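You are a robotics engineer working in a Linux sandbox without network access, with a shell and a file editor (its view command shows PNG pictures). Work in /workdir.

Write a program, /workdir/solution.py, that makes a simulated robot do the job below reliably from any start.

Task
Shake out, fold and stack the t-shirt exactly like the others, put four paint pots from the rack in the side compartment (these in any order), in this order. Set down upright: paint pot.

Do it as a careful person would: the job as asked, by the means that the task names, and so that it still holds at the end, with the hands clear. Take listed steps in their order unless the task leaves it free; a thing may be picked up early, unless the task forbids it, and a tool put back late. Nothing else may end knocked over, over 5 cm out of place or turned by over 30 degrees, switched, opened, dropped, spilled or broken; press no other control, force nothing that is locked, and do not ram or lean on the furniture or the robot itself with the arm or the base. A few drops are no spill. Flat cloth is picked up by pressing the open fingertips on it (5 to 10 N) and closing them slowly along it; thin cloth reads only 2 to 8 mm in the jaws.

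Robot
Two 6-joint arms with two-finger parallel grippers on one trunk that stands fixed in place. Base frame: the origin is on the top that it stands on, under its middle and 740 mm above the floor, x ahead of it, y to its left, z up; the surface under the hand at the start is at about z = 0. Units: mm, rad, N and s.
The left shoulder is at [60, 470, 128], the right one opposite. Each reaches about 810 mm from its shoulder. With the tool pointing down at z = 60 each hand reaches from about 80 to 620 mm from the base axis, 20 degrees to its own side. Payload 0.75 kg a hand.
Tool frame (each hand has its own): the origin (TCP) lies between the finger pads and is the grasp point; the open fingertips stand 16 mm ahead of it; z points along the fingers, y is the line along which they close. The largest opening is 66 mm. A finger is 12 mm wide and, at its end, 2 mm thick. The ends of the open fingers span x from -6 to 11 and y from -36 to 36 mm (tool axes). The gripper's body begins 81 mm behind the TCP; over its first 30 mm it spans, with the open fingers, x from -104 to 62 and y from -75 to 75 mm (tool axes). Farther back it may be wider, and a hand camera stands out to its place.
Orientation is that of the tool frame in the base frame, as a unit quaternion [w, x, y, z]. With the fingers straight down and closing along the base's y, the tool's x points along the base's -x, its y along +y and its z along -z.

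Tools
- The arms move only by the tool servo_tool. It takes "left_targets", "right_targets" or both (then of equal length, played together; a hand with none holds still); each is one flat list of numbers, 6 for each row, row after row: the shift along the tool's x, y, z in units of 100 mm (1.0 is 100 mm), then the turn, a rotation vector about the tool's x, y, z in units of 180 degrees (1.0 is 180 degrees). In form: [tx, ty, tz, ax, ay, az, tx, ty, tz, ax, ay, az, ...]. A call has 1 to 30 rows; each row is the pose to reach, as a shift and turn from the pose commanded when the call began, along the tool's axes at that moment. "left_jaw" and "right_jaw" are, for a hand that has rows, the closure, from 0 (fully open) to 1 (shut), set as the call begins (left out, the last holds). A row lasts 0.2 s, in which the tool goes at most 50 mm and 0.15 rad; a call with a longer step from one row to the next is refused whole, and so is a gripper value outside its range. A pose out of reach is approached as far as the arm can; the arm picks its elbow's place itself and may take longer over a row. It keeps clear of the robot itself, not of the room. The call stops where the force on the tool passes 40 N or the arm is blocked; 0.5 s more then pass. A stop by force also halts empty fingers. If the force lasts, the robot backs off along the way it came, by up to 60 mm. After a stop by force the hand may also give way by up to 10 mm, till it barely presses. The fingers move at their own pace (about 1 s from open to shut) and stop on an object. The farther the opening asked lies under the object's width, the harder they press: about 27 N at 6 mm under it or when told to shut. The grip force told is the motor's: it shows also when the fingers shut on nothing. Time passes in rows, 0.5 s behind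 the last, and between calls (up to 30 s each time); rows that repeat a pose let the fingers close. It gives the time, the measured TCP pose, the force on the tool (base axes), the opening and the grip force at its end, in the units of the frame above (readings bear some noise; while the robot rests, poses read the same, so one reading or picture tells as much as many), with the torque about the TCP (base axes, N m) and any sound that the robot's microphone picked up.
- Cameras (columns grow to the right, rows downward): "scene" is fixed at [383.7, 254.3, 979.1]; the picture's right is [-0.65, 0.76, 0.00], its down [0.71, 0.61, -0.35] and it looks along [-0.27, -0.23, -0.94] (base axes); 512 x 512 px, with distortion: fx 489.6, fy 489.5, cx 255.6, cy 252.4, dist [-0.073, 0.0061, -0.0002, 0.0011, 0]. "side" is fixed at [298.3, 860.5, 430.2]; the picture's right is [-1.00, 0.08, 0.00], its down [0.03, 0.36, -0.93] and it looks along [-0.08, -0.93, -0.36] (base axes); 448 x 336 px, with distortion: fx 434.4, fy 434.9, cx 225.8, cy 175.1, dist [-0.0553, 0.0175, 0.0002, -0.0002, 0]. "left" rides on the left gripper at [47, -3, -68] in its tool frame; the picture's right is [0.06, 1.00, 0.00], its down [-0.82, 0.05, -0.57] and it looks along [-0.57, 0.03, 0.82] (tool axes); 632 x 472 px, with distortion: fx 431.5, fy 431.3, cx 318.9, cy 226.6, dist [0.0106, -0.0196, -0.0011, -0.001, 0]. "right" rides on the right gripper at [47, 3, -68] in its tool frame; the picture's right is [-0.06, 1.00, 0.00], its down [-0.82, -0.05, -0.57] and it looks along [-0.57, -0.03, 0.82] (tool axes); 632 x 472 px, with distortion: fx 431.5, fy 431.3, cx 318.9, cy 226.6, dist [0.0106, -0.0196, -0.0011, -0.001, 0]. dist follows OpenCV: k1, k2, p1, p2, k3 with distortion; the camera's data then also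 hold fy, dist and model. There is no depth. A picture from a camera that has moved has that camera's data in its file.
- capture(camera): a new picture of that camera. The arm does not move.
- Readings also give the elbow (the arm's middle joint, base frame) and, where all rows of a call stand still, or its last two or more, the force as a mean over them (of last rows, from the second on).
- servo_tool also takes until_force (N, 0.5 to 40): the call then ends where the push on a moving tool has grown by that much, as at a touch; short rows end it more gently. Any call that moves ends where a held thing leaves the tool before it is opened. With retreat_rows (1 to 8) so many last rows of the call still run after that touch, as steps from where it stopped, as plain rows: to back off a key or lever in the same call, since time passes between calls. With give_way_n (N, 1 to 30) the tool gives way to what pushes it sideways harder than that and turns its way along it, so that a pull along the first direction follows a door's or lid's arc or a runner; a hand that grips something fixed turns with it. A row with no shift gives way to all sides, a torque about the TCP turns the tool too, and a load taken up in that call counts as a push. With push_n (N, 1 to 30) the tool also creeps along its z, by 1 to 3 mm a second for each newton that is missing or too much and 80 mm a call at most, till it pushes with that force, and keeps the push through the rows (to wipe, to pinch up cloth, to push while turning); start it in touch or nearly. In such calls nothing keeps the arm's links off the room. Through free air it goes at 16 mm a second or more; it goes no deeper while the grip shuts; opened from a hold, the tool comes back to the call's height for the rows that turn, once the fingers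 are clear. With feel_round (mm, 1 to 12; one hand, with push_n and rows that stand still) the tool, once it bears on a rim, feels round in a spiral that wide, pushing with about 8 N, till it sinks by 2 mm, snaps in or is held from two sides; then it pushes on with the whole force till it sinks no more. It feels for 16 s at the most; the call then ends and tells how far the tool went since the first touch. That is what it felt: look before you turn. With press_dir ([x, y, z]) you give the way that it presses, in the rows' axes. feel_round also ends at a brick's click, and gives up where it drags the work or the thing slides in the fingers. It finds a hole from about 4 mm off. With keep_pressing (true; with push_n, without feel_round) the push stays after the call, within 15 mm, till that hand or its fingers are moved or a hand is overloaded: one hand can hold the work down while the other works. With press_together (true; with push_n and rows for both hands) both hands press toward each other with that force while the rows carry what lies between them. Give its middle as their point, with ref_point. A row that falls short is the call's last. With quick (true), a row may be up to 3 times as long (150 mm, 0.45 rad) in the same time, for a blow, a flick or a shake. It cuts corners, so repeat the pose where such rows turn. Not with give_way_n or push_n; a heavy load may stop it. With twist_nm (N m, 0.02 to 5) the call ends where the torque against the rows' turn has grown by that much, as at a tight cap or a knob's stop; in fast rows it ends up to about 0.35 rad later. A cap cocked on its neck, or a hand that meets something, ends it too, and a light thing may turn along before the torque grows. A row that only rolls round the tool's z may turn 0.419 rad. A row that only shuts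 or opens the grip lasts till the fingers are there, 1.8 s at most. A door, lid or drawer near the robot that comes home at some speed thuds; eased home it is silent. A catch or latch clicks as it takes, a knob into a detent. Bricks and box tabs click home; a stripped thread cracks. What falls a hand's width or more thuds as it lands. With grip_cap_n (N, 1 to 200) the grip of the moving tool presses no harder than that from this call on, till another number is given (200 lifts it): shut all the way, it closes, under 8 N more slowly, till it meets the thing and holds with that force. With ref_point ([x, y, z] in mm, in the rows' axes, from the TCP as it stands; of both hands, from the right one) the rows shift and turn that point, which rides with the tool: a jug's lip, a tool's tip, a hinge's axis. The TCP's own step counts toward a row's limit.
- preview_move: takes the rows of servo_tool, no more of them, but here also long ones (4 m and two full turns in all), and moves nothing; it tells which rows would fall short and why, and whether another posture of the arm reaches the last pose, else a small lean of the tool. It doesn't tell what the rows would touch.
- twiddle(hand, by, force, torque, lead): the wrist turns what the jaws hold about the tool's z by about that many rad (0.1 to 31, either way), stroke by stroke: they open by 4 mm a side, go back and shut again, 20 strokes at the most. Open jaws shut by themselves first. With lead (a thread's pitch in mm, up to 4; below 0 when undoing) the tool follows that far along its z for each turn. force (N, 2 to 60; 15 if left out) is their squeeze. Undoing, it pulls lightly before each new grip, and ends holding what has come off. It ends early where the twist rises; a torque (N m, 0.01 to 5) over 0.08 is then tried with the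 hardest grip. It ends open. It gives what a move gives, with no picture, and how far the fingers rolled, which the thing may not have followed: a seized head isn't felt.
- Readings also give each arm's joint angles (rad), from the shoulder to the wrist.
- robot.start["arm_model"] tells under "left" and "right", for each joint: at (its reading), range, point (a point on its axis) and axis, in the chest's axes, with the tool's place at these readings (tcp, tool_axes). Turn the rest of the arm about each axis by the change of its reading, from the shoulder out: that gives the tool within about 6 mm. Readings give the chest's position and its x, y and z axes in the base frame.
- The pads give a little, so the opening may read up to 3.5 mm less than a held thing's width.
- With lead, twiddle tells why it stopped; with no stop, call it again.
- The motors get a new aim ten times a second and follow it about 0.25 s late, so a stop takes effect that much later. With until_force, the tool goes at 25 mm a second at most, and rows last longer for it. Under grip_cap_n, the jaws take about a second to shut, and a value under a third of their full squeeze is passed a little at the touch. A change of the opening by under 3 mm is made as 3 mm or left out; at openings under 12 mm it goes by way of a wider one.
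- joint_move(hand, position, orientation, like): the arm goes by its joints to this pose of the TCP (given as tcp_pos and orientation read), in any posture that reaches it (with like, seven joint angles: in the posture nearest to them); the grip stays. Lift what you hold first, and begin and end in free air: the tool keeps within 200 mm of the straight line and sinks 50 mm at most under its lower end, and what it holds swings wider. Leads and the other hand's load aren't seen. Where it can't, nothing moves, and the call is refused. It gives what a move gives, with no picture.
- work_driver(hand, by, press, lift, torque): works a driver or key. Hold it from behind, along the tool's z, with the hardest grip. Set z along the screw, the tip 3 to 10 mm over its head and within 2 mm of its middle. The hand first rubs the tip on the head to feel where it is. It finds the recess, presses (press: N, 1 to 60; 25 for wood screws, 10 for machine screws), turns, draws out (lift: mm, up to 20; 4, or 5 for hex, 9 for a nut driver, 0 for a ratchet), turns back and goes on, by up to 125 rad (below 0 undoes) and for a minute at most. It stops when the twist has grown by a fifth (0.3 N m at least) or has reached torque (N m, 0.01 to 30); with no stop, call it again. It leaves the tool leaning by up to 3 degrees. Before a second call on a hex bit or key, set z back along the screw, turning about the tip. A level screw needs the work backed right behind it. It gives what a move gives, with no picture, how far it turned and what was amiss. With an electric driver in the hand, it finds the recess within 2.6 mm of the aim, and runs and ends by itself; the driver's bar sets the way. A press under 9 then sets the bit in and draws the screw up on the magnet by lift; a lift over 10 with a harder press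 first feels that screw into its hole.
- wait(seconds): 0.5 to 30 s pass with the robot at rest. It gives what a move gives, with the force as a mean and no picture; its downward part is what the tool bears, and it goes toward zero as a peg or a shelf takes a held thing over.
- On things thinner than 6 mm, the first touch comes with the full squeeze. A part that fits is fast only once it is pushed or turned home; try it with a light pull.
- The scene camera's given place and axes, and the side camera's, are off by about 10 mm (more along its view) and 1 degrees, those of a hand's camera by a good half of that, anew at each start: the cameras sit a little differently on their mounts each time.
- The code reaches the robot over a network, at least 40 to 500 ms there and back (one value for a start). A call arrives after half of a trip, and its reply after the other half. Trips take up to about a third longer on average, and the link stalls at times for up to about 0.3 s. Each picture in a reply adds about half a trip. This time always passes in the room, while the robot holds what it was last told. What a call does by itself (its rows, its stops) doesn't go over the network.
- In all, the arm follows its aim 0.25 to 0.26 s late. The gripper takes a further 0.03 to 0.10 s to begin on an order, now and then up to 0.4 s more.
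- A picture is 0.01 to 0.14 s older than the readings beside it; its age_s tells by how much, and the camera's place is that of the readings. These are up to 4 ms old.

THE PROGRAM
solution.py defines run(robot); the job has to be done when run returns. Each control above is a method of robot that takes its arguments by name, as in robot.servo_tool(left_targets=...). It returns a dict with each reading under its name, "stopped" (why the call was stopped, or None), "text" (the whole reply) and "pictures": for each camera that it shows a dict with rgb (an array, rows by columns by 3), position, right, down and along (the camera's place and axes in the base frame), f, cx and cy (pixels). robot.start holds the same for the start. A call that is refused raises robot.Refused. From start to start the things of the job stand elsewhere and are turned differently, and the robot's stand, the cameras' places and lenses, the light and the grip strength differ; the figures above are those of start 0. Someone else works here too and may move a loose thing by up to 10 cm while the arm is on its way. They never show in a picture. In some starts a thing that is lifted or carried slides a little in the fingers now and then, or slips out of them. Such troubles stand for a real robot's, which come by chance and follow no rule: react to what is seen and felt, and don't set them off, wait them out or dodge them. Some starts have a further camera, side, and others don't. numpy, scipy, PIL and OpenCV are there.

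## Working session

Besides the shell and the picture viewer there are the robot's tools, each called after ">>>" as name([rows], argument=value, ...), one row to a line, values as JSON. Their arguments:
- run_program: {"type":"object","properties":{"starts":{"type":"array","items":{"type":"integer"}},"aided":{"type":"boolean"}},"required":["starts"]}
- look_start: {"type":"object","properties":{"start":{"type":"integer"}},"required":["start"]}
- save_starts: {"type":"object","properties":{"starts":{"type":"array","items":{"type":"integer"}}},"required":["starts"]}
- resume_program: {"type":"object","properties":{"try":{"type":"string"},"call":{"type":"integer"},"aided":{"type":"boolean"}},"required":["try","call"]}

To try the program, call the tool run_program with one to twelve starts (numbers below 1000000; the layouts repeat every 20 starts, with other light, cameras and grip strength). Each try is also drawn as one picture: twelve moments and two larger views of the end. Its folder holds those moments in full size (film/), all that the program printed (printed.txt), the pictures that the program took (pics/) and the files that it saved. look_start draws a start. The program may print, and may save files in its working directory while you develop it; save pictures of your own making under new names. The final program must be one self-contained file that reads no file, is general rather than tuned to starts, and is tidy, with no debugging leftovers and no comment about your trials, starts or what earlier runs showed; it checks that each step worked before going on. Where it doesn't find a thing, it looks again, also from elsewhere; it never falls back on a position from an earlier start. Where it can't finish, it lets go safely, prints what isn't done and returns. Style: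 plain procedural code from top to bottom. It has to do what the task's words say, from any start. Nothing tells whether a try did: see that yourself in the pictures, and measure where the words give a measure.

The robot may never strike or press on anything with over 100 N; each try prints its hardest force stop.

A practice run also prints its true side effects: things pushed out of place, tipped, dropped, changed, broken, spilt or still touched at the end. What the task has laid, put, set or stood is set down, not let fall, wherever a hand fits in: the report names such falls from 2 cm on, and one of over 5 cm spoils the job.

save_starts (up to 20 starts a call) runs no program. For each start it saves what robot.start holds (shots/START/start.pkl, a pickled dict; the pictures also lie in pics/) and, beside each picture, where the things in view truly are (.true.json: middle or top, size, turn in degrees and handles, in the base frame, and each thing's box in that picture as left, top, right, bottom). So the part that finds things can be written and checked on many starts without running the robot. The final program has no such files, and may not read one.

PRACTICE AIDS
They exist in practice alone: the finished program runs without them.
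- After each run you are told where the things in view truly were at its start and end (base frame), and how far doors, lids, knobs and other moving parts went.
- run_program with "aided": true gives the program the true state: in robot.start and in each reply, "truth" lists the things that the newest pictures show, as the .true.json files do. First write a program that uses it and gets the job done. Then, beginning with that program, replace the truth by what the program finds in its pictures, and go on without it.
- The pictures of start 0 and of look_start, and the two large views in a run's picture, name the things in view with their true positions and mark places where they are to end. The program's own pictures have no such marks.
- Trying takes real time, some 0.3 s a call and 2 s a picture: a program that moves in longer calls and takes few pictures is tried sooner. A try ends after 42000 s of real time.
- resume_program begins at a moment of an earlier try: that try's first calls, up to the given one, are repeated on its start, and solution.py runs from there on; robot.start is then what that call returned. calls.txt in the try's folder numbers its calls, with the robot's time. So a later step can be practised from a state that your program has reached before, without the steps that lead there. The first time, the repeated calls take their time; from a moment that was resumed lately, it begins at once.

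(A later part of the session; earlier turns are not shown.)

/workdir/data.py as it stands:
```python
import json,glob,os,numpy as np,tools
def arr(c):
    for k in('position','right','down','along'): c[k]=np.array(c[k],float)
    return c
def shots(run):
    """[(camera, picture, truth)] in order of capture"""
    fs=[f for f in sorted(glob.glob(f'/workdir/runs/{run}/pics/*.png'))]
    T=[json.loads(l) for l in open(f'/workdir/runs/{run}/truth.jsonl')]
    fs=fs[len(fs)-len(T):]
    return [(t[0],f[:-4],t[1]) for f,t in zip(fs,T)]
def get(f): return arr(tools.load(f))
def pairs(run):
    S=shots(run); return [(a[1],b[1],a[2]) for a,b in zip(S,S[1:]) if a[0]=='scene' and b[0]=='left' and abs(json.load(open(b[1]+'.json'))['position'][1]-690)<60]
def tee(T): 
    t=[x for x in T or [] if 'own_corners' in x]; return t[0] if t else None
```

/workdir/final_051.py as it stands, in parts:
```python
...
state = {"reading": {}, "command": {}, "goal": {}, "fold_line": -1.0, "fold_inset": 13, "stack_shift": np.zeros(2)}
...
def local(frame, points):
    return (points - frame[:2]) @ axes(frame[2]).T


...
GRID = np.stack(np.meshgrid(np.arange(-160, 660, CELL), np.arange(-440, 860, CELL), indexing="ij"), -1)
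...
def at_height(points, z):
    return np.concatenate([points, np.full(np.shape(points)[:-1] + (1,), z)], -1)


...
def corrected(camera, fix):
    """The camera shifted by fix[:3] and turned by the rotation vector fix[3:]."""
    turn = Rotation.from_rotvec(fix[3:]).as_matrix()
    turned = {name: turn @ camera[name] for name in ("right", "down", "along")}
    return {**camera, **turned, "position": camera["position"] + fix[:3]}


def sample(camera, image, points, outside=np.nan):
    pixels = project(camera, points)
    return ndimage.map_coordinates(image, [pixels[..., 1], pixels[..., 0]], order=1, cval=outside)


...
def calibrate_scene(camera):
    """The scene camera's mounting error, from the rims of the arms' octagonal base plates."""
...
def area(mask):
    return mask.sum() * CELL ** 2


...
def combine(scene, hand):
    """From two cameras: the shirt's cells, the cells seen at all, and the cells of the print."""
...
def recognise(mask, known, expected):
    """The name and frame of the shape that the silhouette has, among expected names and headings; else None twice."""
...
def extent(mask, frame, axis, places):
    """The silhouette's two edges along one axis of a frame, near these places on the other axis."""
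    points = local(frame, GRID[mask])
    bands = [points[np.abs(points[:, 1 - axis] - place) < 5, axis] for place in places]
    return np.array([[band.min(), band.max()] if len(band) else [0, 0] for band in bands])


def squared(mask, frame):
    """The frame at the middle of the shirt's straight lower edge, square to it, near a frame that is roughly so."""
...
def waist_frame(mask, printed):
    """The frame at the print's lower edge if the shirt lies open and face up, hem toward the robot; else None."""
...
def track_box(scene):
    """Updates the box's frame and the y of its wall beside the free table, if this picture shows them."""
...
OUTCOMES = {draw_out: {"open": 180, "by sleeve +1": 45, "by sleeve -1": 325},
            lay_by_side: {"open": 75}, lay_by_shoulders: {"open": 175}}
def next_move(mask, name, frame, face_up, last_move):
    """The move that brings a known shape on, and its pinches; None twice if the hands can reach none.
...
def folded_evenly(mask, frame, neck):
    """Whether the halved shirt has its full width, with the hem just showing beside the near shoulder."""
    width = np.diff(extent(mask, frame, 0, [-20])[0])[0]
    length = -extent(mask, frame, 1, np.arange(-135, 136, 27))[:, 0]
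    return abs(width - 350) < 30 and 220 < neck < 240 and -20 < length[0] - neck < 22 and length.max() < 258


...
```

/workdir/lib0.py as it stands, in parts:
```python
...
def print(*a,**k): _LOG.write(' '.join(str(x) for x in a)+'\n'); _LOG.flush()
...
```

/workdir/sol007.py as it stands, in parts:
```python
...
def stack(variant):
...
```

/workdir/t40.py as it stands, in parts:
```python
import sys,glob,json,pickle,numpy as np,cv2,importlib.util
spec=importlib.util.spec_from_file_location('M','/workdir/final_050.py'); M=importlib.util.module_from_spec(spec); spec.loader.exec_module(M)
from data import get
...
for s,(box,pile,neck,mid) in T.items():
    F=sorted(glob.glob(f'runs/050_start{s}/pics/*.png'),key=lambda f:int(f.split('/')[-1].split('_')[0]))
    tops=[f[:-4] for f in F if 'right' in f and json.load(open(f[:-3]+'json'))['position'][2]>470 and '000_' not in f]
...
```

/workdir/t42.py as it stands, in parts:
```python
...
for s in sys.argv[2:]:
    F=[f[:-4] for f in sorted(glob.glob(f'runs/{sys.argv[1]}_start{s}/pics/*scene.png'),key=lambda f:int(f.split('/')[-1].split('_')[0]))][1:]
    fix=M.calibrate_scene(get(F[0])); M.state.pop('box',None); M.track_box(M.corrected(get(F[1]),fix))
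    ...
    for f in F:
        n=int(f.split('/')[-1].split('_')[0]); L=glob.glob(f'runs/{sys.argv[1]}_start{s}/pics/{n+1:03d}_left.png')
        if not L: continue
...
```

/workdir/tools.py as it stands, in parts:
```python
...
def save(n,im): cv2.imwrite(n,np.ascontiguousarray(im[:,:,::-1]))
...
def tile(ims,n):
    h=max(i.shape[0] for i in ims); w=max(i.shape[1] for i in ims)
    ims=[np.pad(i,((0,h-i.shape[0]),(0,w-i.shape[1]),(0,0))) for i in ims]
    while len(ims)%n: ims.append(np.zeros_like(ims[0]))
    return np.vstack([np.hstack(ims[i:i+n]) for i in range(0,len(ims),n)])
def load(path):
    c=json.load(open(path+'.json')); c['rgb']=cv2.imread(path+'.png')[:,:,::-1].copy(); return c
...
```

>>> run_program(starts=[121,122,123,126,127,128,130,131,132,133,139,149], aided=false)

```text
start 121: the program ran to its end; ended at 523 s after 277 calls; force stops 0; side effects: none; picture: runs/051_start121/film.png
truly, at the start (base frame, mm): teal t-shirt middle [315.0, 335.0, 30.0], its own corners (two of the hem, then the upper outer ends) [[244.0, 298.0, 2.0], [327.0, 307.0, 5.0], [364.0, 264.0, 1.0], [215.0, 364.0, 1.0]], the middle of its top edge [404.0, 383.0, 9.0], 17% lying open; paint pot middle [140.0, -189.0, 30.0], turned 91.0 degrees; side compartment top [371.0, -31.0, 4.0], turned 90.0 degrees; paint pot middle [136.0, -9.0, 30.0], turned 91.0 degrees; paint pot middle [139.0, -129.0, 30.0], turned 91.0 degrees; paint pot middle [137.0, -69.0, 30.0], turned 91.0 degrees; folded t-shirt middle [374.0, -203.0, 35.0], turned 90.0 degrees; gift box middle [370.0, -156.0, 15.0], turned 90.0 degrees; folded t-shirt middle [368.0, -204.0, 14.0], turned 89.0 degrees; rack middle [138.0, -99.0, 5.0], turned 91.0 degrees
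truly, at the end (base frame, mm): teal t-shirt middle [376.0, -205.0, 58.0], its own corners (two of the hem, then the upper outer ends) [[260.0, -218.0, 47.0], [258.0, -139.0, 46.0], [386.0, -230.0, 62.0], [348.0, -179.0, 46.0]], the middle of its top edge [261.0, -200.0, 55.0], 28% lying open; paint pot middle [414.0, -29.0, 28.0], turned 1.0 degrees; side compartment top [371.0, -30.0, 4.0], turned 90.0 degrees; paint pot middle [363.0, -29.0, 28.0], turned 1.0 degrees; paint pot middle [314.0, -28.0, 28.0], turned 2.0 degrees; paint pot middle [264.0, -28.0, 28.0], turned 1.0 degrees; folded t-shirt middle [374.0, -202.0, 35.0], turned 90.0 degrees; folded t-shirt middle [368.0, -204.0, 14.0], turned 89.0 degrees; gift box middle [370.0, -155.0, 15.0], turned 90.0 degrees; rack middle [136.0, -108.0, 5.0], turned 91.0 degrees
The t-shirt is stacked and the four pots are in the side compartment.

start 122: the program ran to its end; ended at 464 s after 271 calls; force stops 0; side effects: none; picture: runs/051_start122/film.png
truly, at the start (base frame, mm): teal t-shirt middle [324.0, 345.0, 30.0], its own corners (two of the hem, then the upper outer ends) [[391.0, 390.0, 2.0], [310.0, 372.0, 5.0], [268.0, 411.0, 1.0], [427.0, 328.0, 1.0]], the middle of its top edge [241.0, 288.0, 9.0], 17% lying open; paint pot middle [150.0, -110.0, 30.0], turned 89.0 degrees; side compartment top [358.0, -20.0, 4.0], turned 89.0 degrees; paint pot middle [151.0, -50.0, 30.0], turned 89.0 degrees; paint pot middle [148.0, -170.0, 30.0], turned 89.0 degrees; paint pot middle [153.0, 10.0, 30.0], turned 89.0 degrees; folded t-shirt middle [359.0, -192.0, 35.0], turned 90.0 degrees; gift box middle [356.0, -145.0, 15.0], turned 89.0 degrees; folded t-shirt middle [353.0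, -193.0, 14.0], turned 88.0 degrees; rack middle [150.0, -80.0, 5.0], turned 89.0 degrees
truly, at the end (base frame, mm): teal t-shirt middle [357.0, -189.0, 58.0], its own corners (two of the hem, then the upper outer ends) [[238.0, -211.0, 44.0], [245.0, -137.0, 47.0], [331.0, -200.0, 53.0], [351.0, -156.0, 47.0]], the middle of its top edge [235.0, -210.0, 57.0], 27% lying open; paint pot middle [402.0, -23.0, 28.0], turned -3.0 degrees; side compartment top [359.0, -20.0, 4.0], turned 89.0 degrees; paint pot middle [351.0, -23.0, 28.0], turned -2.0 degrees; paint pot middle [302.0, -20.0, 28.0], turned -4.0 degrees; paint pot middle [252.0, -19.0, 28.0], turned -2.0 degrees; folded t-shirt middle [359.0, -192.0, 35.0], turned 90.0 degrees; folded t-shirt middle [353.0, -193.0, 14.0], turned 88.0 degrees; gift box middle [356.0, -145.0, 15.0], turned 89.0 degrees
The t-shirt is stacked and the four pots are in the side compartment.

start 123: the program ran to its end; ended at 955 s after 515 calls; force stops 0; side effects: none; picture: runs/051_start123/film.png
truly, at the start (base frame, mm): teal t-shirt middle [314.0, 343.0, 30.0], its own corners (two of the hem, then the upper outer ends) [[260.0, 403.0, 2.0], [290.0, 325.0, 5.0], [258.0, 278.0, 1.0], [316.0, 448.0, 1.0]], the middle of its top edge [383.0, 269.0, 9.0], 18% lying open; paint pot middle [150.0, -123.0, 30.0], turned 88.0 degrees; side compartment top [370.0, -28.0, 4.0], turned 91.0 degrees; paint pot middle [152.0, -63.0, 30.0], turned 88.0 degrees; paint pot middle [147.0, -182.0, 30.0], turned 88.0 degrees; paint pot middle [155.0, -3.0, 30.0], turned 88.0 degrees; folded t-shirt middle [378.0, -200.0, 35.0], turned 92.0 degrees; gift box middle [373.0, -153.0, 15.0], turned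 91.0 degrees; folded t-shirt middle [370.0, -203.0, 14.0], turned 90.0 degrees; rack middle [151.0, -93.0, 5.0], turned 88.0 degrees
truly, at the end (base frame, mm): teal t-shirt middle [392.0, -193.0, 57.0], its own corners (two of the hem, then the upper outer ends) [[280.0, -194.0, 47.0], [267.0, -125.0, 47.0], [396.0, -232.0, 62.0], [390.0, -144.0, 46.0]], the middle of its top edge [273.0, -197.0, 57.0], 28% lying open; paint pot middle [421.0, -24.0, 28.0], turned -3.0 degrees; side compartment top [371.0, -28.0, 4.0], turned 91.0 degrees; paint pot middle [373.0, -26.0, 28.0], turned -3.0 degrees; paint pot middle [321.0, -28.0, 28.0], turned -1.0 degrees; paint pot middle [271.0, -28.0, 28.0], turned -1.0 degrees; folded t-shirt middle [378.0, -200.0, 35.0], turned 92.0 degrees; folded t-shirt middle [370.0, -203.0, 14.0], turned 90.0 degrees; gift box middle [373.0, -153.0, 15.0], turned 91.0 degrees; rack middle [147.0, -101.0, 5.0], turned 87.0 degrees
Trying again: the fingers missed a layer
Trying again: the t-shirt does not lie neatly on the pile (sticks out)
The t-shirt is stacked and the four pots are in the side compartment.

start 126: the program ran to its end; ended at 1375 s after 650 calls; force stops 0; side effects: none; picture: runs/051_start126/film.png
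truly, at the start (base frame, mm): teal t-shirt middle [318.0, 333.0, 30.0], its own corners (two of the hem, then the upper outer ends) [[272.0, 268.0, 2.0], [341.0, 314.0, 5.0], [395.0, 293.0, 1.0], [216.0, 312.0, 1.0]], the middle of its top edge [375.0, 418.0, 9.0], 17% lying open; paint pot middle [138.0, -172.0, 30.0], turned 87.0 degrees; side compartment top [362.0, -26.0, 4.0], turned 89.0 degrees; paint pot middle [148.0, 8.0, 30.0], turned 87.0 degrees; paint pot middle [145.0, -52.0, 30.0], turned 87.0 degrees; paint pot middle [141.0, -112.0, 30.0], turned 87.0 degrees; folded t-shirt middle [362.0, -199.0, 35.0], turned 89.0 degrees; gift box middle [360.0, -152.0, 15.0], turned 89.0 degrees; rack middle [143.0, -82.0, 5.0], turned 87.0 degrees; folded t-shirt middle [356.0, -199.0, 14.0], turned 88.0 degrees
truly, at the end (base frame, mm): teal t-shirt middle [383.0, -193.0, 56.0], its own corners (two of the hem, then the upper outer ends) [[308.0, -176.0, 47.0], [290.0, -150.0, 47.0], [382.0, -194.0, 62.0], [384.0, -157.0, 47.0]], the middle of its top edge [251.0, -197.0, 47.0], 29% lying open; paint pot middle [407.0, -26.0, 28.0], turned -6.0 degrees; side compartment top [363.0, -26.0, 4.0], turned 89.0 degrees; paint pot middle [357.0, -26.0, 28.0], turned -6.0 degrees; paint pot middle [305.0, -24.0, 28.0], turned -6.0 degrees; paint pot middle [256.0, -23.0, 28.0], turned -6.0 degrees; folded t-shirt middle [363.0, -197.0, 35.0], turned 89.0 degrees; folded t-shirt middle [357.0, -199.0, 14.0], turned 88.0 degrees; gift box middle [360.0, -151.0, 15.0], turned 89.0 degrees
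Trying again: the t-shirt does not lie neatly on the pile (sticks out)
The t-shirt is stacked and the four pots are in the side compartment.

start 127: the program ran to its end; ended at 466 s after 287 calls; force stops 0; side effects: none; picture: runs/051_start127/film.png
truly, at the start (base frame, mm): teal t-shirt middle [317.0, 334.0, 30.0], its own corners (two of the hem, then the upper outer ends) [[256.0, 281.0, 2.0], [334.0, 309.0, 5.0], [381.0, 277.0, 1.0], [212.0, 337.0, 1.0]], the middle of its top edge [391.0, 402.0, 9.0], 17% lying open; paint pot middle [150.0, -54.0, 30.0], turned 91.0 degrees; side compartment top [365.0, -19.0, 4.0], turned 87.0 degrees; paint pot middle [152.0, -174.0, 30.0], turned 91.0 degrees; paint pot middle [149.0, 6.0, 30.0], turned 91.0 degrees; paint pot middle [151.0, -114.0, 30.0], turned 91.0 degrees; gift box middle [359.0, -144.0, 15.0], turned 87.0 degrees; folded t-shirt middle [360.0, -191.0, 35.0], turned 88.0 degrees; folded t-shirt middle [354.0, -191.0, 14.0], turned 87.0 degrees; rack middle [150.0, -84.0, 5.0], turned 91.0 degrees
truly, at the end (base frame, mm): teal t-shirt middle [360.0, -186.0, 57.0], its own corners (two of the hem, then the upper outer ends) [[249.0, -174.0, 47.0], [254.0, -92.0, 37.0], [336.0, -181.0, 50.0], [385.0, -176.0, 46.0]], the middle of its top edge [242.0, -192.0, 61.0], 29% lying open; paint pot middle [408.0, -22.0, 28.0], turned -2.0 degrees; side compartment top [365.0, -19.0, 4.0], turned 87.0 degrees; paint pot middle [357.0, -19.0, 28.0], turned -2.0 degrees; paint pot middle [307.0, -16.0, 28.0], turned -3.0 degrees; paint pot middle [257.0, -14.0, 28.0], turned -2.0 degrees; folded t-shirt middle [361.0, -191.0, 35.0], turned 88.0 degrees; folded t-shirt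 middle [354.0, -191.0, 14.0], turned 87.0 degrees; gift box middle [359.0, -144.0, 15.0], turned 87.0 degrees
The t-shirt is stacked and the four pots are in the side compartment.

start 128: the program ran to its end; ended at 609 s after 340 calls; force stops 0; side effects: none; picture: runs/051_start128/film.png
truly, at the start (base frame, mm): teal t-shirt middle [314.0, 337.0, 30.0], its own corners (two of the hem, then the upper outer ends) [[234.0, 328.0, 2.0], [314.0, 307.0, 5.0], [334.0, 253.0, 1.0], [230.0, 400.0, 1.0]], the middle of its top edge [414.0, 350.0, 9.0], 17% lying open; paint pot middle [137.0, -183.0, 30.0], turned 83.0 degrees; side compartment top [370.0, -28.0, 4.0], turned 89.0 degrees; paint pot middle [144.0, -124.0, 30.0], turned 83.0 degrees; paint pot middle [151.0, -64.0, 30.0], turned 83.0 degrees; paint pot middle [158.0, -4.0, 30.0], turned 83.0 degrees; folded t-shirt middle [370.0, -200.0, 35.0], turned 89.0 degrees; gift box middle [367.0, -153.0, 15.0], turned 89.0 degrees; folded t-shirt middle [364.0, -201.0, 14.0], turned 88.0 degrees; rack middle [148.0, -94.0, 5.0], turned 83.0 degrees
truly, at the end (base frame, mm): teal t-shirt middle [360.0, -202.0, 57.0], its own corners (two of the hem, then the upper outer ends) [[240.0, -210.0, 33.0], [251.0, -130.0, 38.0], [352.0, -239.0, 59.0], [335.0, -170.0, 47.0]], the middle of its top edge [246.0, -186.0, 51.0], 27% lying open; paint pot middle [415.0, -28.0, 28.0], turned -8.0 degrees; side compartment top [370.0, -28.0, 4.0], turned 89.0 degrees; paint pot middle [364.0, -26.0, 28.0], turned -8.0 degrees; paint pot middle [313.0, -26.0, 28.0], turned -8.0 degrees; paint pot middle [263.0, -27.0, 28.0], turned -8.0 degrees; folded t-shirt middle [370.0, -200.0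, 35.0], turned 89.0 degrees; folded t-shirt middle [364.0, -201.0, 14.0], turned 88.0 degrees; gift box middle [367.0, -153.0, 15.0], turned 89.0 degrees; rack middle [146.0, -101.0, 5.0], turned 83.0 degrees
Trying again: the fingers did not catch the cloth
The t-shirt is stacked and the four pots are in the side compartment.

start 130: the program ran to its end; ended at 623 s after 345 calls; force stops 0; side effects: none; picture: runs/051_start130/film.png
truly, at the start (base frame, mm): teal t-shirt middle [326.0, 336.0, 30.0], its own corners (two of the hem, then the upper outer ends) [[373.0, 271.0, 2.0], [352.0, 351.0, 5.0], [389.0, 395.0, 1.0], [312.0, 232.0, 1.0]], the middle of its top edge [265.0, 417.0, 9.0], 18% lying open; paint pot middle [154.0, -9.0, 30.0], turned 93.0 degrees; side compartment top [378.0, -8.0, 4.0], turned 90.0 degrees; paint pot middle [157.0, -69.0, 30.0], turned 93.0 degrees; paint pot middle [163.0, -189.0, 30.0], turned 93.0 degrees; paint pot middle [160.0, -129.0, 30.0], turned 93.0 degrees; folded t-shirt middle [383.0, -180.0, 35.0], turned 91.0 degrees; gift box middle [379.0, -133.0, 15.0], turned 90.0 degrees; folded t-shirt middle [376.0, -183.0, 14.0], turned 90.0 degrees; rack middle [158.0, -99.0, 5.0], turned 93.0 degrees
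truly, at the end (base frame, mm): teal t-shirt middle [383.0, -178.0, 58.0], its own corners (two of the hem, then the upper outer ends) [[271.0, -164.0, 47.0], [263.0, -115.0, 46.0], [393.0, -209.0, 66.0], [372.0, -151.0, 49.0]], the middle of its top edge [270.0, -177.0, 60.0], 26% lying open; paint pot middle [426.0, -5.0, 28.0], turned 4.0 degrees; side compartment top [378.0, -8.0, 4.0], turned 90.0 degrees; paint pot middle [376.0, -5.0, 28.0], turned 5.0 degrees; paint pot middle [325.0, -8.0, 28.0], turned 6.0 degrees; paint pot middle [272.0, -16.0, 28.0], turned 8.0 degrees; folded t-shirt middle [383.0, -180.0, 35.0], turned 91.0 degrees; folded t-shirt middle [377.0, -182.0, 14.0], turned 90.0 degrees; gift box middle [379.0, -133.0, 15.0], turned 90.0 degrees; rack middle [154.0, -105.0, 5.0], turned 94.0 degrees
The t-shirt is stacked and the four pots are in the side compartment.

start 131: the program ran to its end; ended at 2296 s after 1237 calls; force stops 0; side effects: none; picture: runs/051_start131/film.png
truly, at the start (base frame, mm): teal t-shirt middle [325.0, 344.0, 30.0], its own corners (two of the hem, then the upper outer ends) [[399.0, 375.0, 2.0], [316.0, 373.0, 5.0], [282.0, 419.0, 1.0], [423.0, 308.0, 1.0]], the middle of its top edge [233.0, 304.0, 9.0], 17% lying open; paint pot middle [155.0, -170.0, 30.0], turned 90.0 degrees; side compartment top [380.0, -23.0, 4.0], turned 89.0 degrees; paint pot middle [155.0, 10.0, 30.0], turned 90.0 degrees; paint pot middle [155.0, -50.0, 30.0], turned 90.0 degrees; paint pot middle [155.0, -110.0, 30.0], turned 90.0 degrees; rack middle [155.0, -80.0, 5.0], turned 90.0 degrees; folded t-shirt middle [381.0, -195.0, 35.0], turned 90.0 degrees; gift box middle [378.0, -148.0,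 15.0], turned 89.0 degrees; folded t-shirt middle [375.0, -196.0, 14.0], turned 88.0 degrees
truly, at the end (base frame, mm): teal t-shirt middle [385.0, -197.0, 59.0], its own corners (two of the hem, then the upper outer ends) [[276.0, -188.0, 47.0], [271.0, -152.0, 47.0], [400.0, -196.0, 73.0], [368.0, -162.0, 47.0]], the middle of its top edge [270.0, -195.0, 59.0], 27% lying open; paint pot middle [424.0, -21.0, 28.0], turned -4.0 degrees; side compartment top [380.0, -23.0, 4.0], turned 89.0 degrees; paint pot middle [374.0, -20.0, 28.0], turned -2.0 degrees; paint pot middle [326.0, -20.0, 28.0], turned -2.0 degrees; paint pot middle [272.0, -19.0, 28.0], turned -3.0 degrees; folded t-shirt middle [381.0, -195.0, 35.0], turned 90.0 degrees; folded t-shirt middle [375.0, -196.0, 14.0], turned 88.0 degrees; gift box middle [378.0, -148.0, 15.0], turned 89.0 degrees
Trying again: the shirt was not folded in half
Trying again: the t-shirt does not lie neatly on the pile (off the middle)
The t-shirt is stacked and the four pots are in the side compartment.

start 132: the program ran to its end; ended at 638 s after 336 calls; force stops 0; side effects: none; picture: runs/051_start132/film.png
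truly, at the start (base frame, mm): teal t-shirt middle [324.0, 346.0, 30.0], its own corners (two of the hem, then the upper outer ends) [[386.0, 396.0, 2.0], [307.0, 371.0, 5.0], [262.0, 406.0, 1.0], [428.0, 338.0, 1.0]], the middle of its top edge [246.0, 281.0, 9.0], 17% lying open; paint pot middle [158.0, 5.0, 30.0], turned 91.0 degrees; side compartment top [362.0, -4.0, 4.0], turned 94.0 degrees; paint pot middle [160.0, -115.0, 30.0], turned 91.0 degrees; paint pot middle [160.0, -175.0, 30.0], turned 91.0 degrees; paint pot middle [159.0, -55.0, 30.0], turned 91.0 degrees; gift box middle [371.0, -129.0, 15.0], turned 94.0 degrees; folded t-shirt middle [379.0, -175.0, 35.0], turned 95.0 degrees; rack middle [159.0, -85.0, 5.0], turned 91.0 degrees; folded t-shirt middle [369.0, -181.0, 14.0], turned 94.0 degrees
truly, at the end (base frame, mm): teal t-shirt middle [372.0, -177.0, 58.0], its own corners (two of the hem, then the upper outer ends) [[247.0, -209.0, 46.0], [243.0, -117.0, 46.0], [395.0, -207.0, 54.0], [355.0, -126.0, 46.0]], the middle of its top edge [277.0, -212.0, 62.0], 26% lying open; paint pot middle [388.0, 0.0, 28.0], turned 52.0 degrees; side compartment top [337.0, -6.0, 4.0], turned 98.0 degrees; paint pot middle [338.0, -4.0, 28.0], turned 55.0 degrees; paint pot middle [285.0, -13.0, 28.0], turned 54.0 degrees; paint pot middle [238.0, -19.0, 28.0], turned 8.0 degrees; folded t-shirt middle [365.0, -176.0, 35.0], turned 98.0 degrees; folded t-shirt middle [355.0, -185.0, 14.0], turned 97.0 degrees; gift box middle [354.0, -131.0, 15.0], turned 98.0 degrees
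The t-shirt is stacked and the four pots are in the side compartment.

start 133: the program ran to its end; ended at 1442 s after 737 calls; force stops 0; side effects: none; picture: runs/051_start133/film.png
truly, at the start (base frame, mm): teal t-shirt middle [325.0, 335.0, 30.0], its own corners (two of the hem, then the upper outer ends) [[362.0, 264.0, 2.0], [353.0, 346.0, 5.0], [396.0, 384.0, 1.0], [296.0, 235.0, 1.0]], the middle of its top edge [277.0, 424.0, 9.0], 18% lying open; paint pot middle [163.0, 6.0, 30.0], turned 85.0 degrees; side compartment top [365.0, 5.0, 4.0], turned 90.0 degrees; paint pot middle [149.0, -173.0, 30.0], turned 85.0 degrees; paint pot middle [154.0, -114.0, 30.0], turned 85.0 degrees; paint pot middle [159.0, -54.0, 30.0], turned 85.0 degrees; folded t-shirt middle [369.0, -167.0, 35.0], turned 91.0 degrees; gift box middle [365.0, -120.0, 15.0], turned 90.0 degrees; folded t-shirt middle [363.0, -169.0, 14.0], turned 89.0 degrees; rack middle [156.0, -84.0, 5.0], turned 85.0 degrees
truly, at the end (base frame, mm): teal t-shirt middle [386.0, -164.0, 57.0], its own corners (two of the hem, then the upper outer ends) [[341.0, -135.0, 47.0], [294.0, -116.0, 47.0], [363.0, -172.0, 63.0], [389.0, -112.0, 46.0]], the middle of its top edge [259.0, -173.0, 49.0], 28% lying open; paint pot middle [413.0, 7.0, 28.0], turned -7.0 degrees; side compartment top [365.0, 5.0, 4.0], turned 90.0 degrees; paint pot middle [362.0, 5.0, 28.0], turned -5.0 degrees; paint pot middle [314.0, 5.0, 28.0], turned -5.0 degrees; paint pot middle [262.0, 5.0, 28.0], turned -5.0 degrees; folded t-shirt middle [370.0, -166.0, 35.0], turned 91.0 degrees; folded t-shirt middle [363.0, -169.0, 14.0], turned 89.0 degrees; gift box middle [365.0, -120.0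, 15.0], turned 90.0 degrees
Trying again: the t-shirt does not lie neatly on the pile (sticks out)
Trying again: the fingers missed a layer
Trying again: the t-shirt does not lie neatly on the pile (off the middle)
The t-shirt is stacked and the four pots are in the side compartment.

start 139: the program ran to its end; ended at 883 s after 477 calls; force stops 0; side effects: none; picture: runs/051_start139/film.png
truly, at the start (base frame, mm): teal t-shirt middle [323.0, 334.0, 30.0], its own corners (two of the hem, then the upper outer ends) [[336.0, 255.0, 2.0], [354.0, 336.0, 5.0], [406.0, 358.0, 1.0], [264.0, 247.0, 1.0]], the middle of its top edge [305.0, 434.0, 9.0], 18% lying open; paint pot middle [142.0, -129.0, 30.0], turned 88.0 degrees; side compartment top [351.0, -6.0, 4.0], turned 91.0 degrees; paint pot middle [144.0, -69.0, 30.0], turned 88.0 degrees; paint pot middle [147.0, -9.0, 30.0], turned 88.0 degrees; paint pot middle [140.0, -189.0, 30.0], turned 88.0 degrees; folded t-shirt middle [356.0, -178.0, 35.0], turned 91.0 degrees; gift box middle [352.0, -131.0, 15.0], turned 91.0 degrees; folded t-shirt middle [350.0, -180.0, 14.0], turned 90.0 degrees; rack middle [143.0, -99.0, 5.0], turned 88.0 degrees
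truly, at the end (base frame, mm): teal t-shirt middle [360.0, -182.0, 59.0], its own corners (two of the hem, then the upper outer ends) [[311.0, -149.0, 48.0], [287.0, -133.0, 52.0], [355.0, -205.0, 66.0], [324.0, -156.0, 46.0]], the middle of its top edge [228.0, -177.0, 48.0], 29% lying open; paint pot middle [388.0, -5.0, 28.0], turned 48.0 degrees; side compartment top [339.0, -11.0, 4.0], turned 93.0 degrees; paint pot middle [339.0, -12.0, 28.0], turned 0.0 degrees; paint pot middle [285.0, -15.0, 28.0], turned 1.0 degrees; paint pot middle [233.0, -17.0, 28.0], turned 1.0 degrees; folded t-shirt middle [352.0, -183.0, 35.0], turned 93.0 degrees; folded t-shirt middle [342.0, -187.0, 14.0], turned 92.0 degrees; gift box middle [345.0, -136.0, 15.0], turned 93.0 degrees; rack middle [142.0, -105.0, 5.0], turned 88.0 degrees
Trying again: the t-shirt does not lie neatly on the pile (length)
The t-shirt is stacked and the four pots are in the side compartment.

start 149: the program ran to its end; ended at 685 s after 368 calls; force stops 0; side effects: none; picture: runs/051_start149/film.png
truly, at the start (base frame, mm): teal t-shirt middle [321.0, 333.0, 30.0], its own corners (two of the hem, then the upper outer ends) [[308.0, 254.0, 2.0], [350.0, 325.0, 5.0], [407.0, 330.0, 1.0], [238.0, 270.0, 1.0]], the middle of its top edge [336.0, 433.0, 9.0], 17% lying open; paint pot middle [154.0, -110.0, 30.0], turned 91.0 degrees; side compartment top [355.0, 3.0, 4.0], turned 91.0 degrees; paint pot middle [155.0, -170.0, 30.0], turned 91.0 degrees; paint pot middle [153.0, 10.0, 30.0], turned 91.0 degrees; paint pot middle [153.0, -50.0, 30.0], turned 91.0 degrees; folded t-shirt middle [363.0, -169.0, 35.0], turned 92.0 degrees; gift box middle [358.0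, -123.0, 15.0], turned 91.0 degrees; folded t-shirt middle [356.0, -173.0, 14.0], turned 91.0 degrees; rack middle [154.0, -80.0, 5.0], turned 91.0 degrees
truly, at the end (base frame, mm): teal t-shirt middle [358.0, -177.0, 57.0], its own corners (two of the hem, then the upper outer ends) [[253.0, -176.0, 47.0], [235.0, -115.0, 47.0], [375.0, -189.0, 64.0], [335.0, -136.0, 46.0]], the middle of its top edge [240.0, -180.0, 62.0], 27% lying open; paint pot middle [380.0, 2.0, 28.0], turned 51.0 degrees; side compartment top [335.0, -1.0, 4.0], turned 95.0 degrees; paint pot middle [331.0, -4.0, 28.0], turned 51.0 degrees; paint pot middle [278.0, -7.0, 28.0], turned 50.0 degrees; paint pot middle [228.0, -11.0, 28.0], turned 52.0 degrees; folded t-shirt middle [353.0, -172.0, 35.0], turned 95.0 degrees; folded t-shirt middle [343.0, -178.0, 14.0], turned 94.0 degrees; gift box middle [345.0, -126.0, 15.0], turned 95.0 degrees
The t-shirt is stacked and the four pots are in the side compartment.
```

```bash
cd /workdir
python - <<'EOF'
s=open('t40.py').read()
a=s.index('T={'); b=s.index('A=[]')
s=s[:a]+'''T={121:((370,-155,90),(374,-202,90),(261,-200),(376,-205)),122:((356,-145,89),(359,-192,90),(235,-210),(357,-189)),
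123:((373,-153,91),(378,-200,92),(273,-197),(392,-193)),126:((360,-151,89),(363,-197,89),(251,-197),(383,-193)),
127:((359,-144,87),(361,-191,88),(242,-192),(360,-186)),128:((367,-153,89),(370,-200,89),(246,-186),(360,-202)),
130:((379,-133,90),(383,-180,91),(270,-177),(383,-178)),131:((378,-148,89),(381,-195,90),(270,-195),(385,-197)),
132:((354,-131,98),(365,-176,98),(277,-212),(372,-177)),133:((365,-120,90),(370,-166,91),(259,-173),(386,-164)),
139:((345,-136,93),(352,-183,93),(228,-177),(360,-182)),149:((345,-126,95),(353,-172,95),(240,-180),(358,-177))}
'''+s[b:]
s=s.replace('final_050','final_051').replace('runs/050','runs/051')
open('t44.py','w').write(s)
EOF
python t44.py
```

```text
121 final beyond pile near/collar [0 8] far/fold [  4 -10] size [220 242] [0.53 0.21 0.05 0.09 0.05 0.1  0.39] true neck [  -2 -113] mid [3 2]
122 final beyond pile near/collar [ 1 11] far/fold [-1 -1] size [215 253] [0.79 0.42 0.21 0.68 0.51 0.32 0.3 ] true neck [  17 -124] mid [-3 -2]
123 redone beyond pile near/collar [ 0 -1] far/fold [14  4] size [229 247] [0.98 0.61 0.37 0.59 0.09 0.18 0.27]
123 final beyond pile near/collar [ 7 -1] far/fold [-5  3] size [216 245] [0.49 0.08 0.39 0.06 0.   0.26 0.31] true neck [  -6 -104] mid [-6 14]
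126 redone beyond pile near/collar [ 7 21] far/fold [ 2 -8] size [224 257] [1.46 0.57 0.28 0.23 0.28 0.17 0.4 ]
126 final beyond pile near/collar [9 0] far/fold [ 4 14] size [229 258] [0.94 0.6  0.17 0.43 0.48 0.04 0.37] true neck [   1 -111] mid [-4 19]
127 final beyond pile near/collar [14  3] far/fold [ 1 -1] size [231 246] [0.97 0.69 0.48 0.59 0.64 0.31 0.47] true neck [   5 -118] mid [-4 -1]
128 final beyond pile near/collar [ 3 11] far/fold [  2 -12] size [220 242] [0.77 0.24 0.4  0.25 0.16 0.21 0.35] true neck [ -11 -124] mid [ 2 -9]
130 final beyond pile near/collar [0 9] far/fold [  0 -13] size [216 240] [0.6  0.04 0.   0.2  0.28 0.05 0.34] true neck [  -4 -112] mid [-1  0]
131 redone beyond pile near/collar [9 6] far/fold [  2 -10] size [226 240] [0.62 0.48 0.4  0.96 0.26 0.1  0.3 ]
131 final beyond pile near/collar [0 4] far/fold [  3 -10] size [219 237] [0.27 0.18 0.17 0.32 0.19 0.33 0.32] true neck [   0 -111] mid [2 4]
132 final beyond pile near/collar [-2  7] far/fold [-3  0] size [209 251] [0.5  0.3  0.61 0.83 0.11 0.31 0.38] true neck [ 23 -92] mid [1 6]
133 redone beyond pile near/collar [ 1 -3] far/fold [ 1 17] size [218 258] [1.13 0.58 0.36 0.38 0.54 0.21 0.44]
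133 redone beyond pile near/collar [1 1] far/fold [3 1] size [220 246] [0.23 0.21 0.27 1.09 0.56 0.18 0.53]
133 final beyond pile near/collar [9 3] far/fold [-4  3] size [220 250] [0.63 0.25 0.09 0.39 0.3  0.15 0.39] true neck [   5 -111] mid [-1 16]
139 redone beyond pile near/collar [2 0] far/fold [ 7 11] size [224 255] [0.79 0.46 1.04 0.88 0.52 0.05 0.32]
139 final beyond pile near/collar [10 13] far/fold [ 4 -9] size [230 248] [0.92 0.63 0.54 0.52 0.41 0.28 0.35] true neck [ -12 -123] mid [0 8]
149 final beyond pile near/collar [ 0 10] far/fold [10 -2] size [225 251] [0.72 0.45 0.2  0.45 0.26 0.32 0.32] true neck [  -1 -113] mid [5 4]
```

View /workdir/v/a.png

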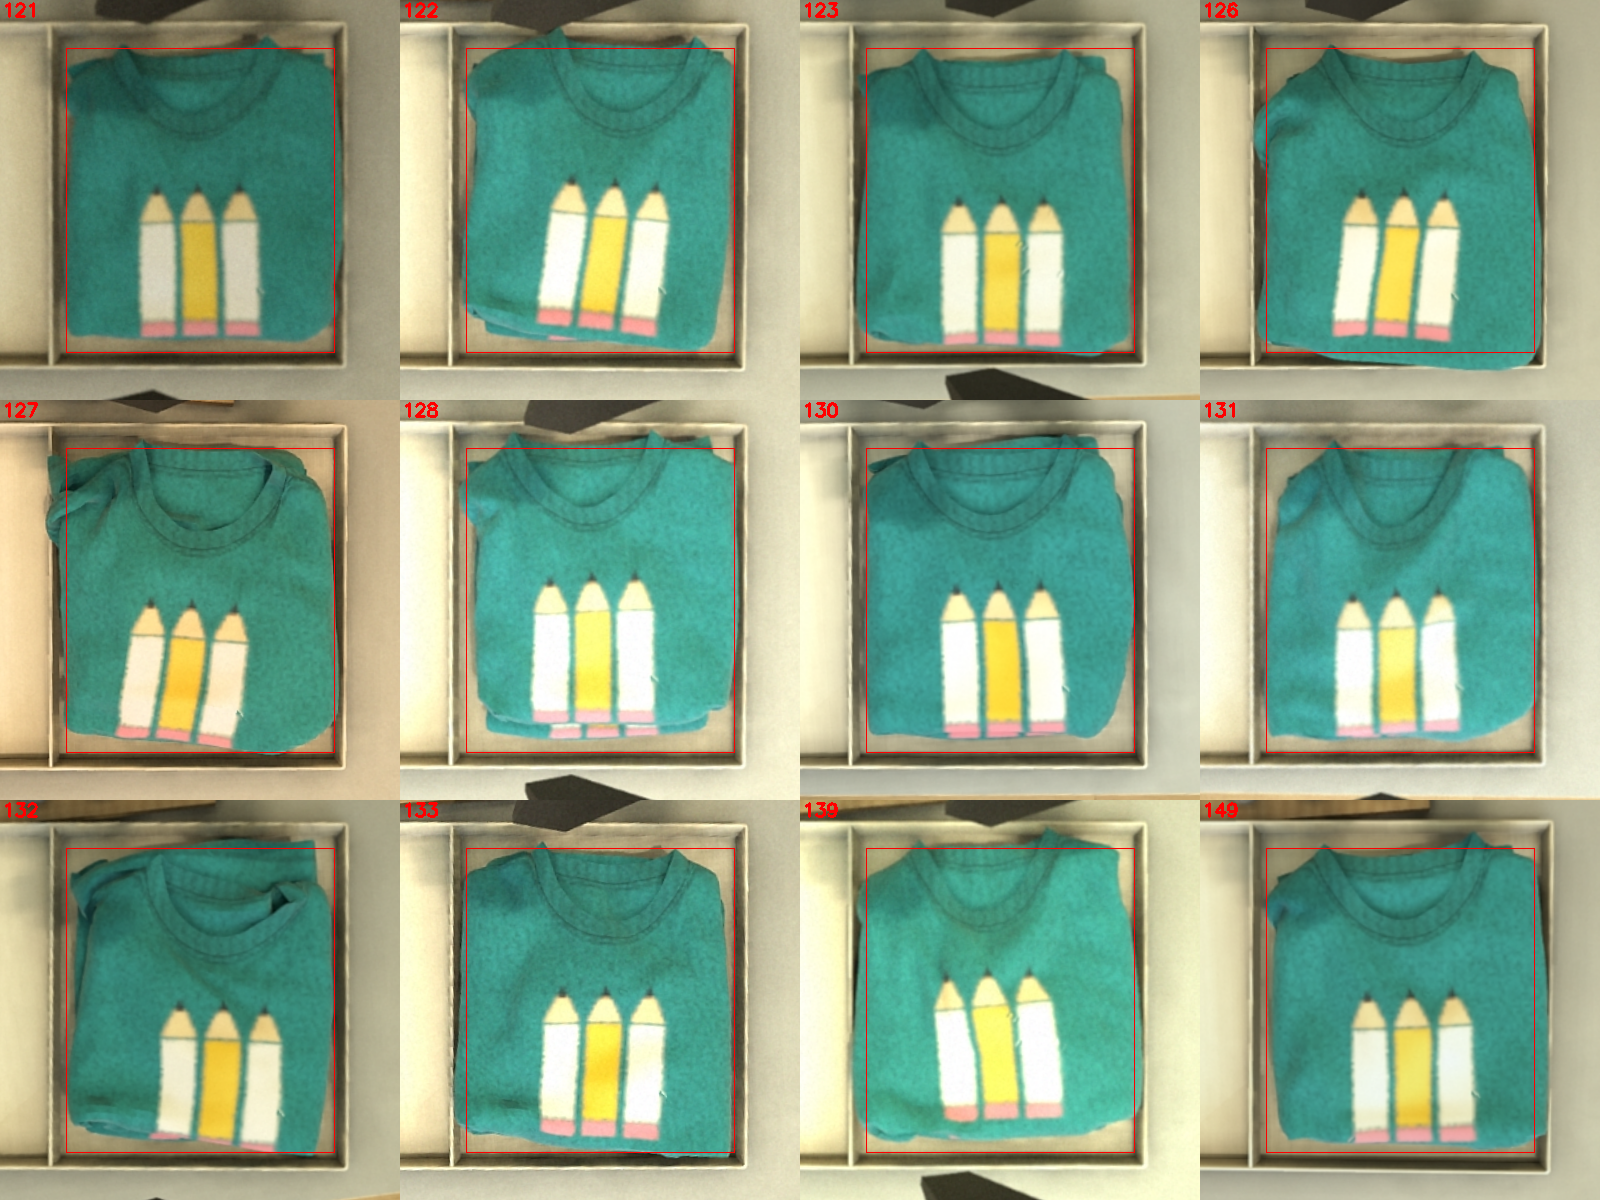

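View /workdir/v/b.png

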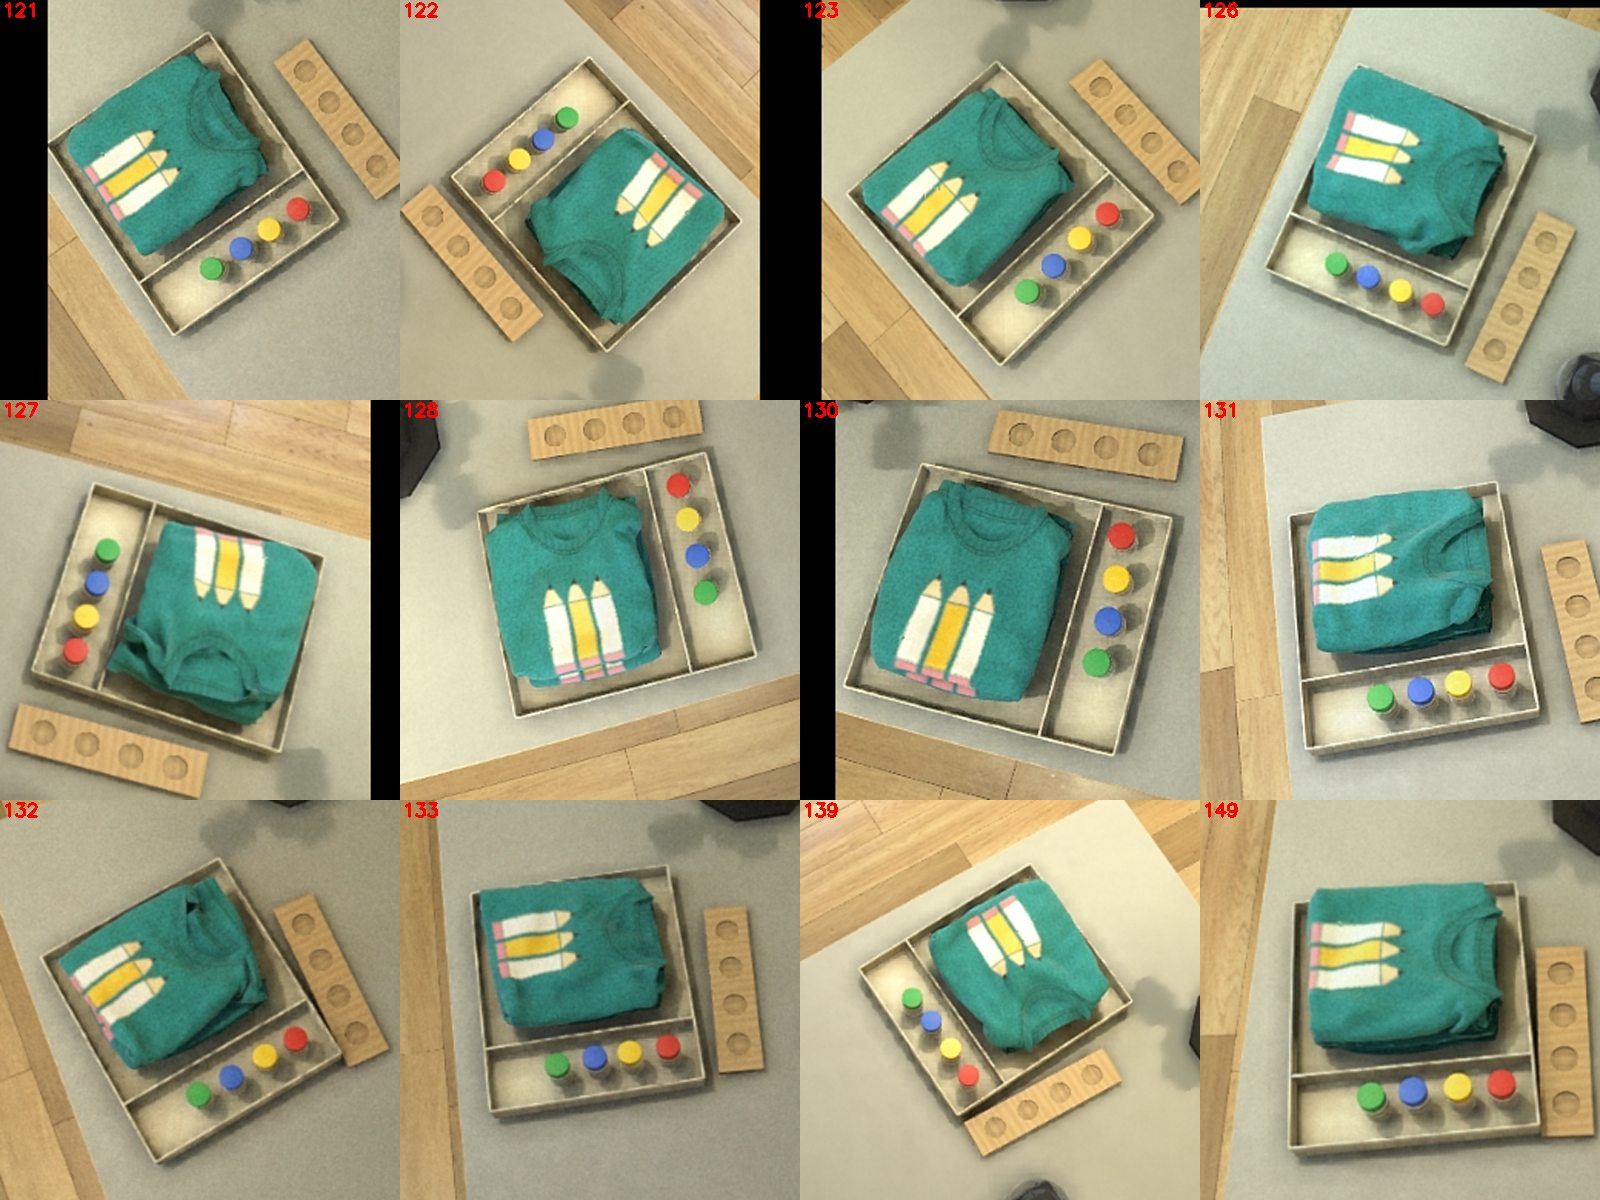

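```bash
cd /workdir && cat > t45.py <<'EOF'
import sys,glob,json,pickle,numpy as np,cv2,importlib.util
spec=importlib.util.spec_from_file_location('M','/workdir/final_051.py'); M=importlib.util.module_from_spec(spec); spec.loader.exec_module(M)
from data import get
from tools import tile,save
Q=np.stack(np.meshgrid(np.arange(620,-100,-3.6),np.arange(700,-20,-3.6),indexing='ij'),-1)
for s in sys.argv[2:]:
    F=[f[:-4] for f in sorted(glob.glob(f'runs/{sys.argv[1]}_start{s}/pics/*scene.png'),key=lambda f:int(f.split('/')[-1].split('_')[0]))][1:]
    fix=M.calibrate_scene(get(F[0])); M.state.pop('box',None); M.track_box(M.corrected(get(F[1]),fix))
    last_move,lays,half=M.draw_out,0,0; out=[]
    for f in F:
        n=int(f.split('/')[-1].split('_')[0]); L=glob.glob(f'runs/{sys.argv[1]}_start{s}/pics/{n+1:03d}_left.png')
        if not L: continue
        c=M.corrected(get(f),fix); mask,known,printed=M.combine(c,get(L[0][:-4])); M.track_box(c)
        kind,p,name,frame,note=None,None,None,None,''
        if half and M.area(mask)<135000 and M.area(printed)>7000 and half<3:
            kind='half'; half+=1; last_move,lays=M.draw_out,0
            frame=M.squared(mask,np.r_[M.GRID[mask].mean(0),174]); neck=M.PRINT_TO_NECK-np.percentile(M.local(frame,M.GRID[printed])[:,1],.5)
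            ln=-M.extent(mask,frame,1,np.arange(-135,136,27))[:,0]
            note=f'{int(M.folded_evenly(mask,frame,neck))} w{np.diff(M.extent(mask,frame,0,[-20])[0])[0]:.0f} n{neck:.0f} d{ln[0]-neck:.0f} m{ln.max():.0f}'
        else:
            half=0; w=M.waist_frame(mask,printed)
            if w is not None: kind='F'; half=1; last_move,lays=M.draw_out,0; frame=w
            else:
                name,frame=M.recognise(mask,known,M.OUTCOMES[last_move]) if lays<7 else (None,None)
                move,p=M.next_move(mask,name,frame,M.area(printed)>(500 if lays<3 else 3000),last_move) if name else (None,None)
                if move: lays+=1; last_move=move; kind=move.__name__[7:]
                else: last_move,lays=M.draw_out,0; kind='draw2' if M.area(mask)>40000 else 'draw1'
            note=f'{name} a{M.area(mask)/1000:.0f} p{M.area(printed)/1000:.1f}'
        im=np.dstack([M.sample(c,c['rgb'][...,k].astype(float),M.at_height(Q,4.),outside=0) for k in range(3)]).astype(np.uint8).copy()
        for h,q in (p or {}).items(): cv2.circle(im,(int((700-q[1])/3.6),int((620-q[0])/3.6)),3,(255,0,0) if h=='right' else (255,255,0),-1)
        cv2.putText(im,f'{s}:{n} {kind}',(2,12),0,.45,(200,0,0),1); cv2.rectangle(im,(0,186),(200,200),(255,255,255),-1); cv2.putText(im,note,(2,197),0,.4,(200,0,0),1)
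        out.append(dict(n=n,kind=kind,p=p,box=M.state['box'].copy(),wall=M.state['wall'],name=name,frame=frame,mask=np.packbits(mask),known=np.packbits(known),printed=np.packbits(printed),im=im,note=note))
    pickle.dump(out,open(f'seq_{sys.argv[1]}_{s}.pkl','wb')); print(s,len(out),' '.join(o['kind'][:5] for o in out),flush=True)
EOF
export OMP_NUM_THREADS=1 OPENBLAS_NUM_THREADS=1
(python t45.py 050 112 113 114 115 116 117 118 119 120 124 125 129 > c1.txt 2>&1 &) ; time python t45.py 051 121 122 123 126 127 128 130 131 132 133 139 149; cat c1.txt
python -c "
import pickle
from tools import tile,save
save('v/d.png',tile([o['im'] for o in pickle.load(open('seq_051_131.pkl','rb'))],9))"
```

```text
121 9 draw1 draw2 side shoul side side shoul F half
122 8 draw1 draw2 side shoul side shoul F half
123 16 draw1 draw2 draw2 draw2 side side shoul F half half F half draw2 shoul F half
126 23 draw1 draw2 draw2 side draw2 shoul side shoul side side shoul side draw2 side shoul side shoul F half draw2 draw2 F half
127 10 draw1 draw2 side side shoul F half half F half
128 11 draw1 draw2 draw2 shoul side side side side shoul F half
130 15 draw1 draw2 side shoul F half half F half half F half half F half
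131 53 draw1 draw2 side shoul side shoul side shoul side draw2 side shoul side shoul F draw2 draw2 draw2 draw2 draw2 shoul side draw2 side shoul side shoul F half draw2 draw2 side shoul side draw2 side shoul side draw2 side shoul side shoul side shoul side draw2 shoul F half half F half
132 10 draw1 draw2 draw2 draw2 draw2 draw2 side shoul F half
133 25 draw1 draw2 draw2 shoul F half draw2 draw2 side draw2 draw2 side shoul F half half F half draw2 draw2 shoul side shoul F half
139 16 draw1 draw2 draw2 side shoul side shoul F half draw2 shoul F half half F half
149 12 draw1 draw2 draw2 side shoul side shoul F half half F half
112 19 draw1 draw2 draw2 side shoul F half draw2 draw2 shoul draw2 draw2 shoul side shoul side shoul F half
113 27 draw1 draw2 side shoul F half draw2 draw2 shoul side shoul F half draw2 shoul F half half draw2 draw2 draw2 draw2 shoul side shoul F half
114 8 draw1 draw2 side draw2 side shoul F half
115 6 draw1 draw2 side shoul F half
116 12 draw1 draw2 side shoul side shoul F half draw2 shoul F half
117 6 draw1 draw2 side shoul F half
118 16 draw1 draw2 shoul side side shoul F half draw2 draw2 side shoul side shoul F half
119 24 draw1 draw2 draw2 side shoul side side shoul side shoul F half half draw2 draw2 draw2 shoul side shoul F half half F half
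120 15 draw1 draw2 side shoul side shoul F half half F half draw2 shoul F half
124 20 draw1 draw1 draw2 draw2 draw2 draw2 draw2 draw2 side shoul side side shoul F half draw2 side shoul F half
125 6 draw1 draw2 side shoul F half
129 33 draw1 draw2 draw2 side shoul F half draw2 draw2 shoul side shoul side shoul side side draw2 side shoul side shoul side shoul side draw2 draw2 draw2 draw2 shoul side shoul F half
real	4m7.351s
user	3m54.796s
sys	0m7.321s
```

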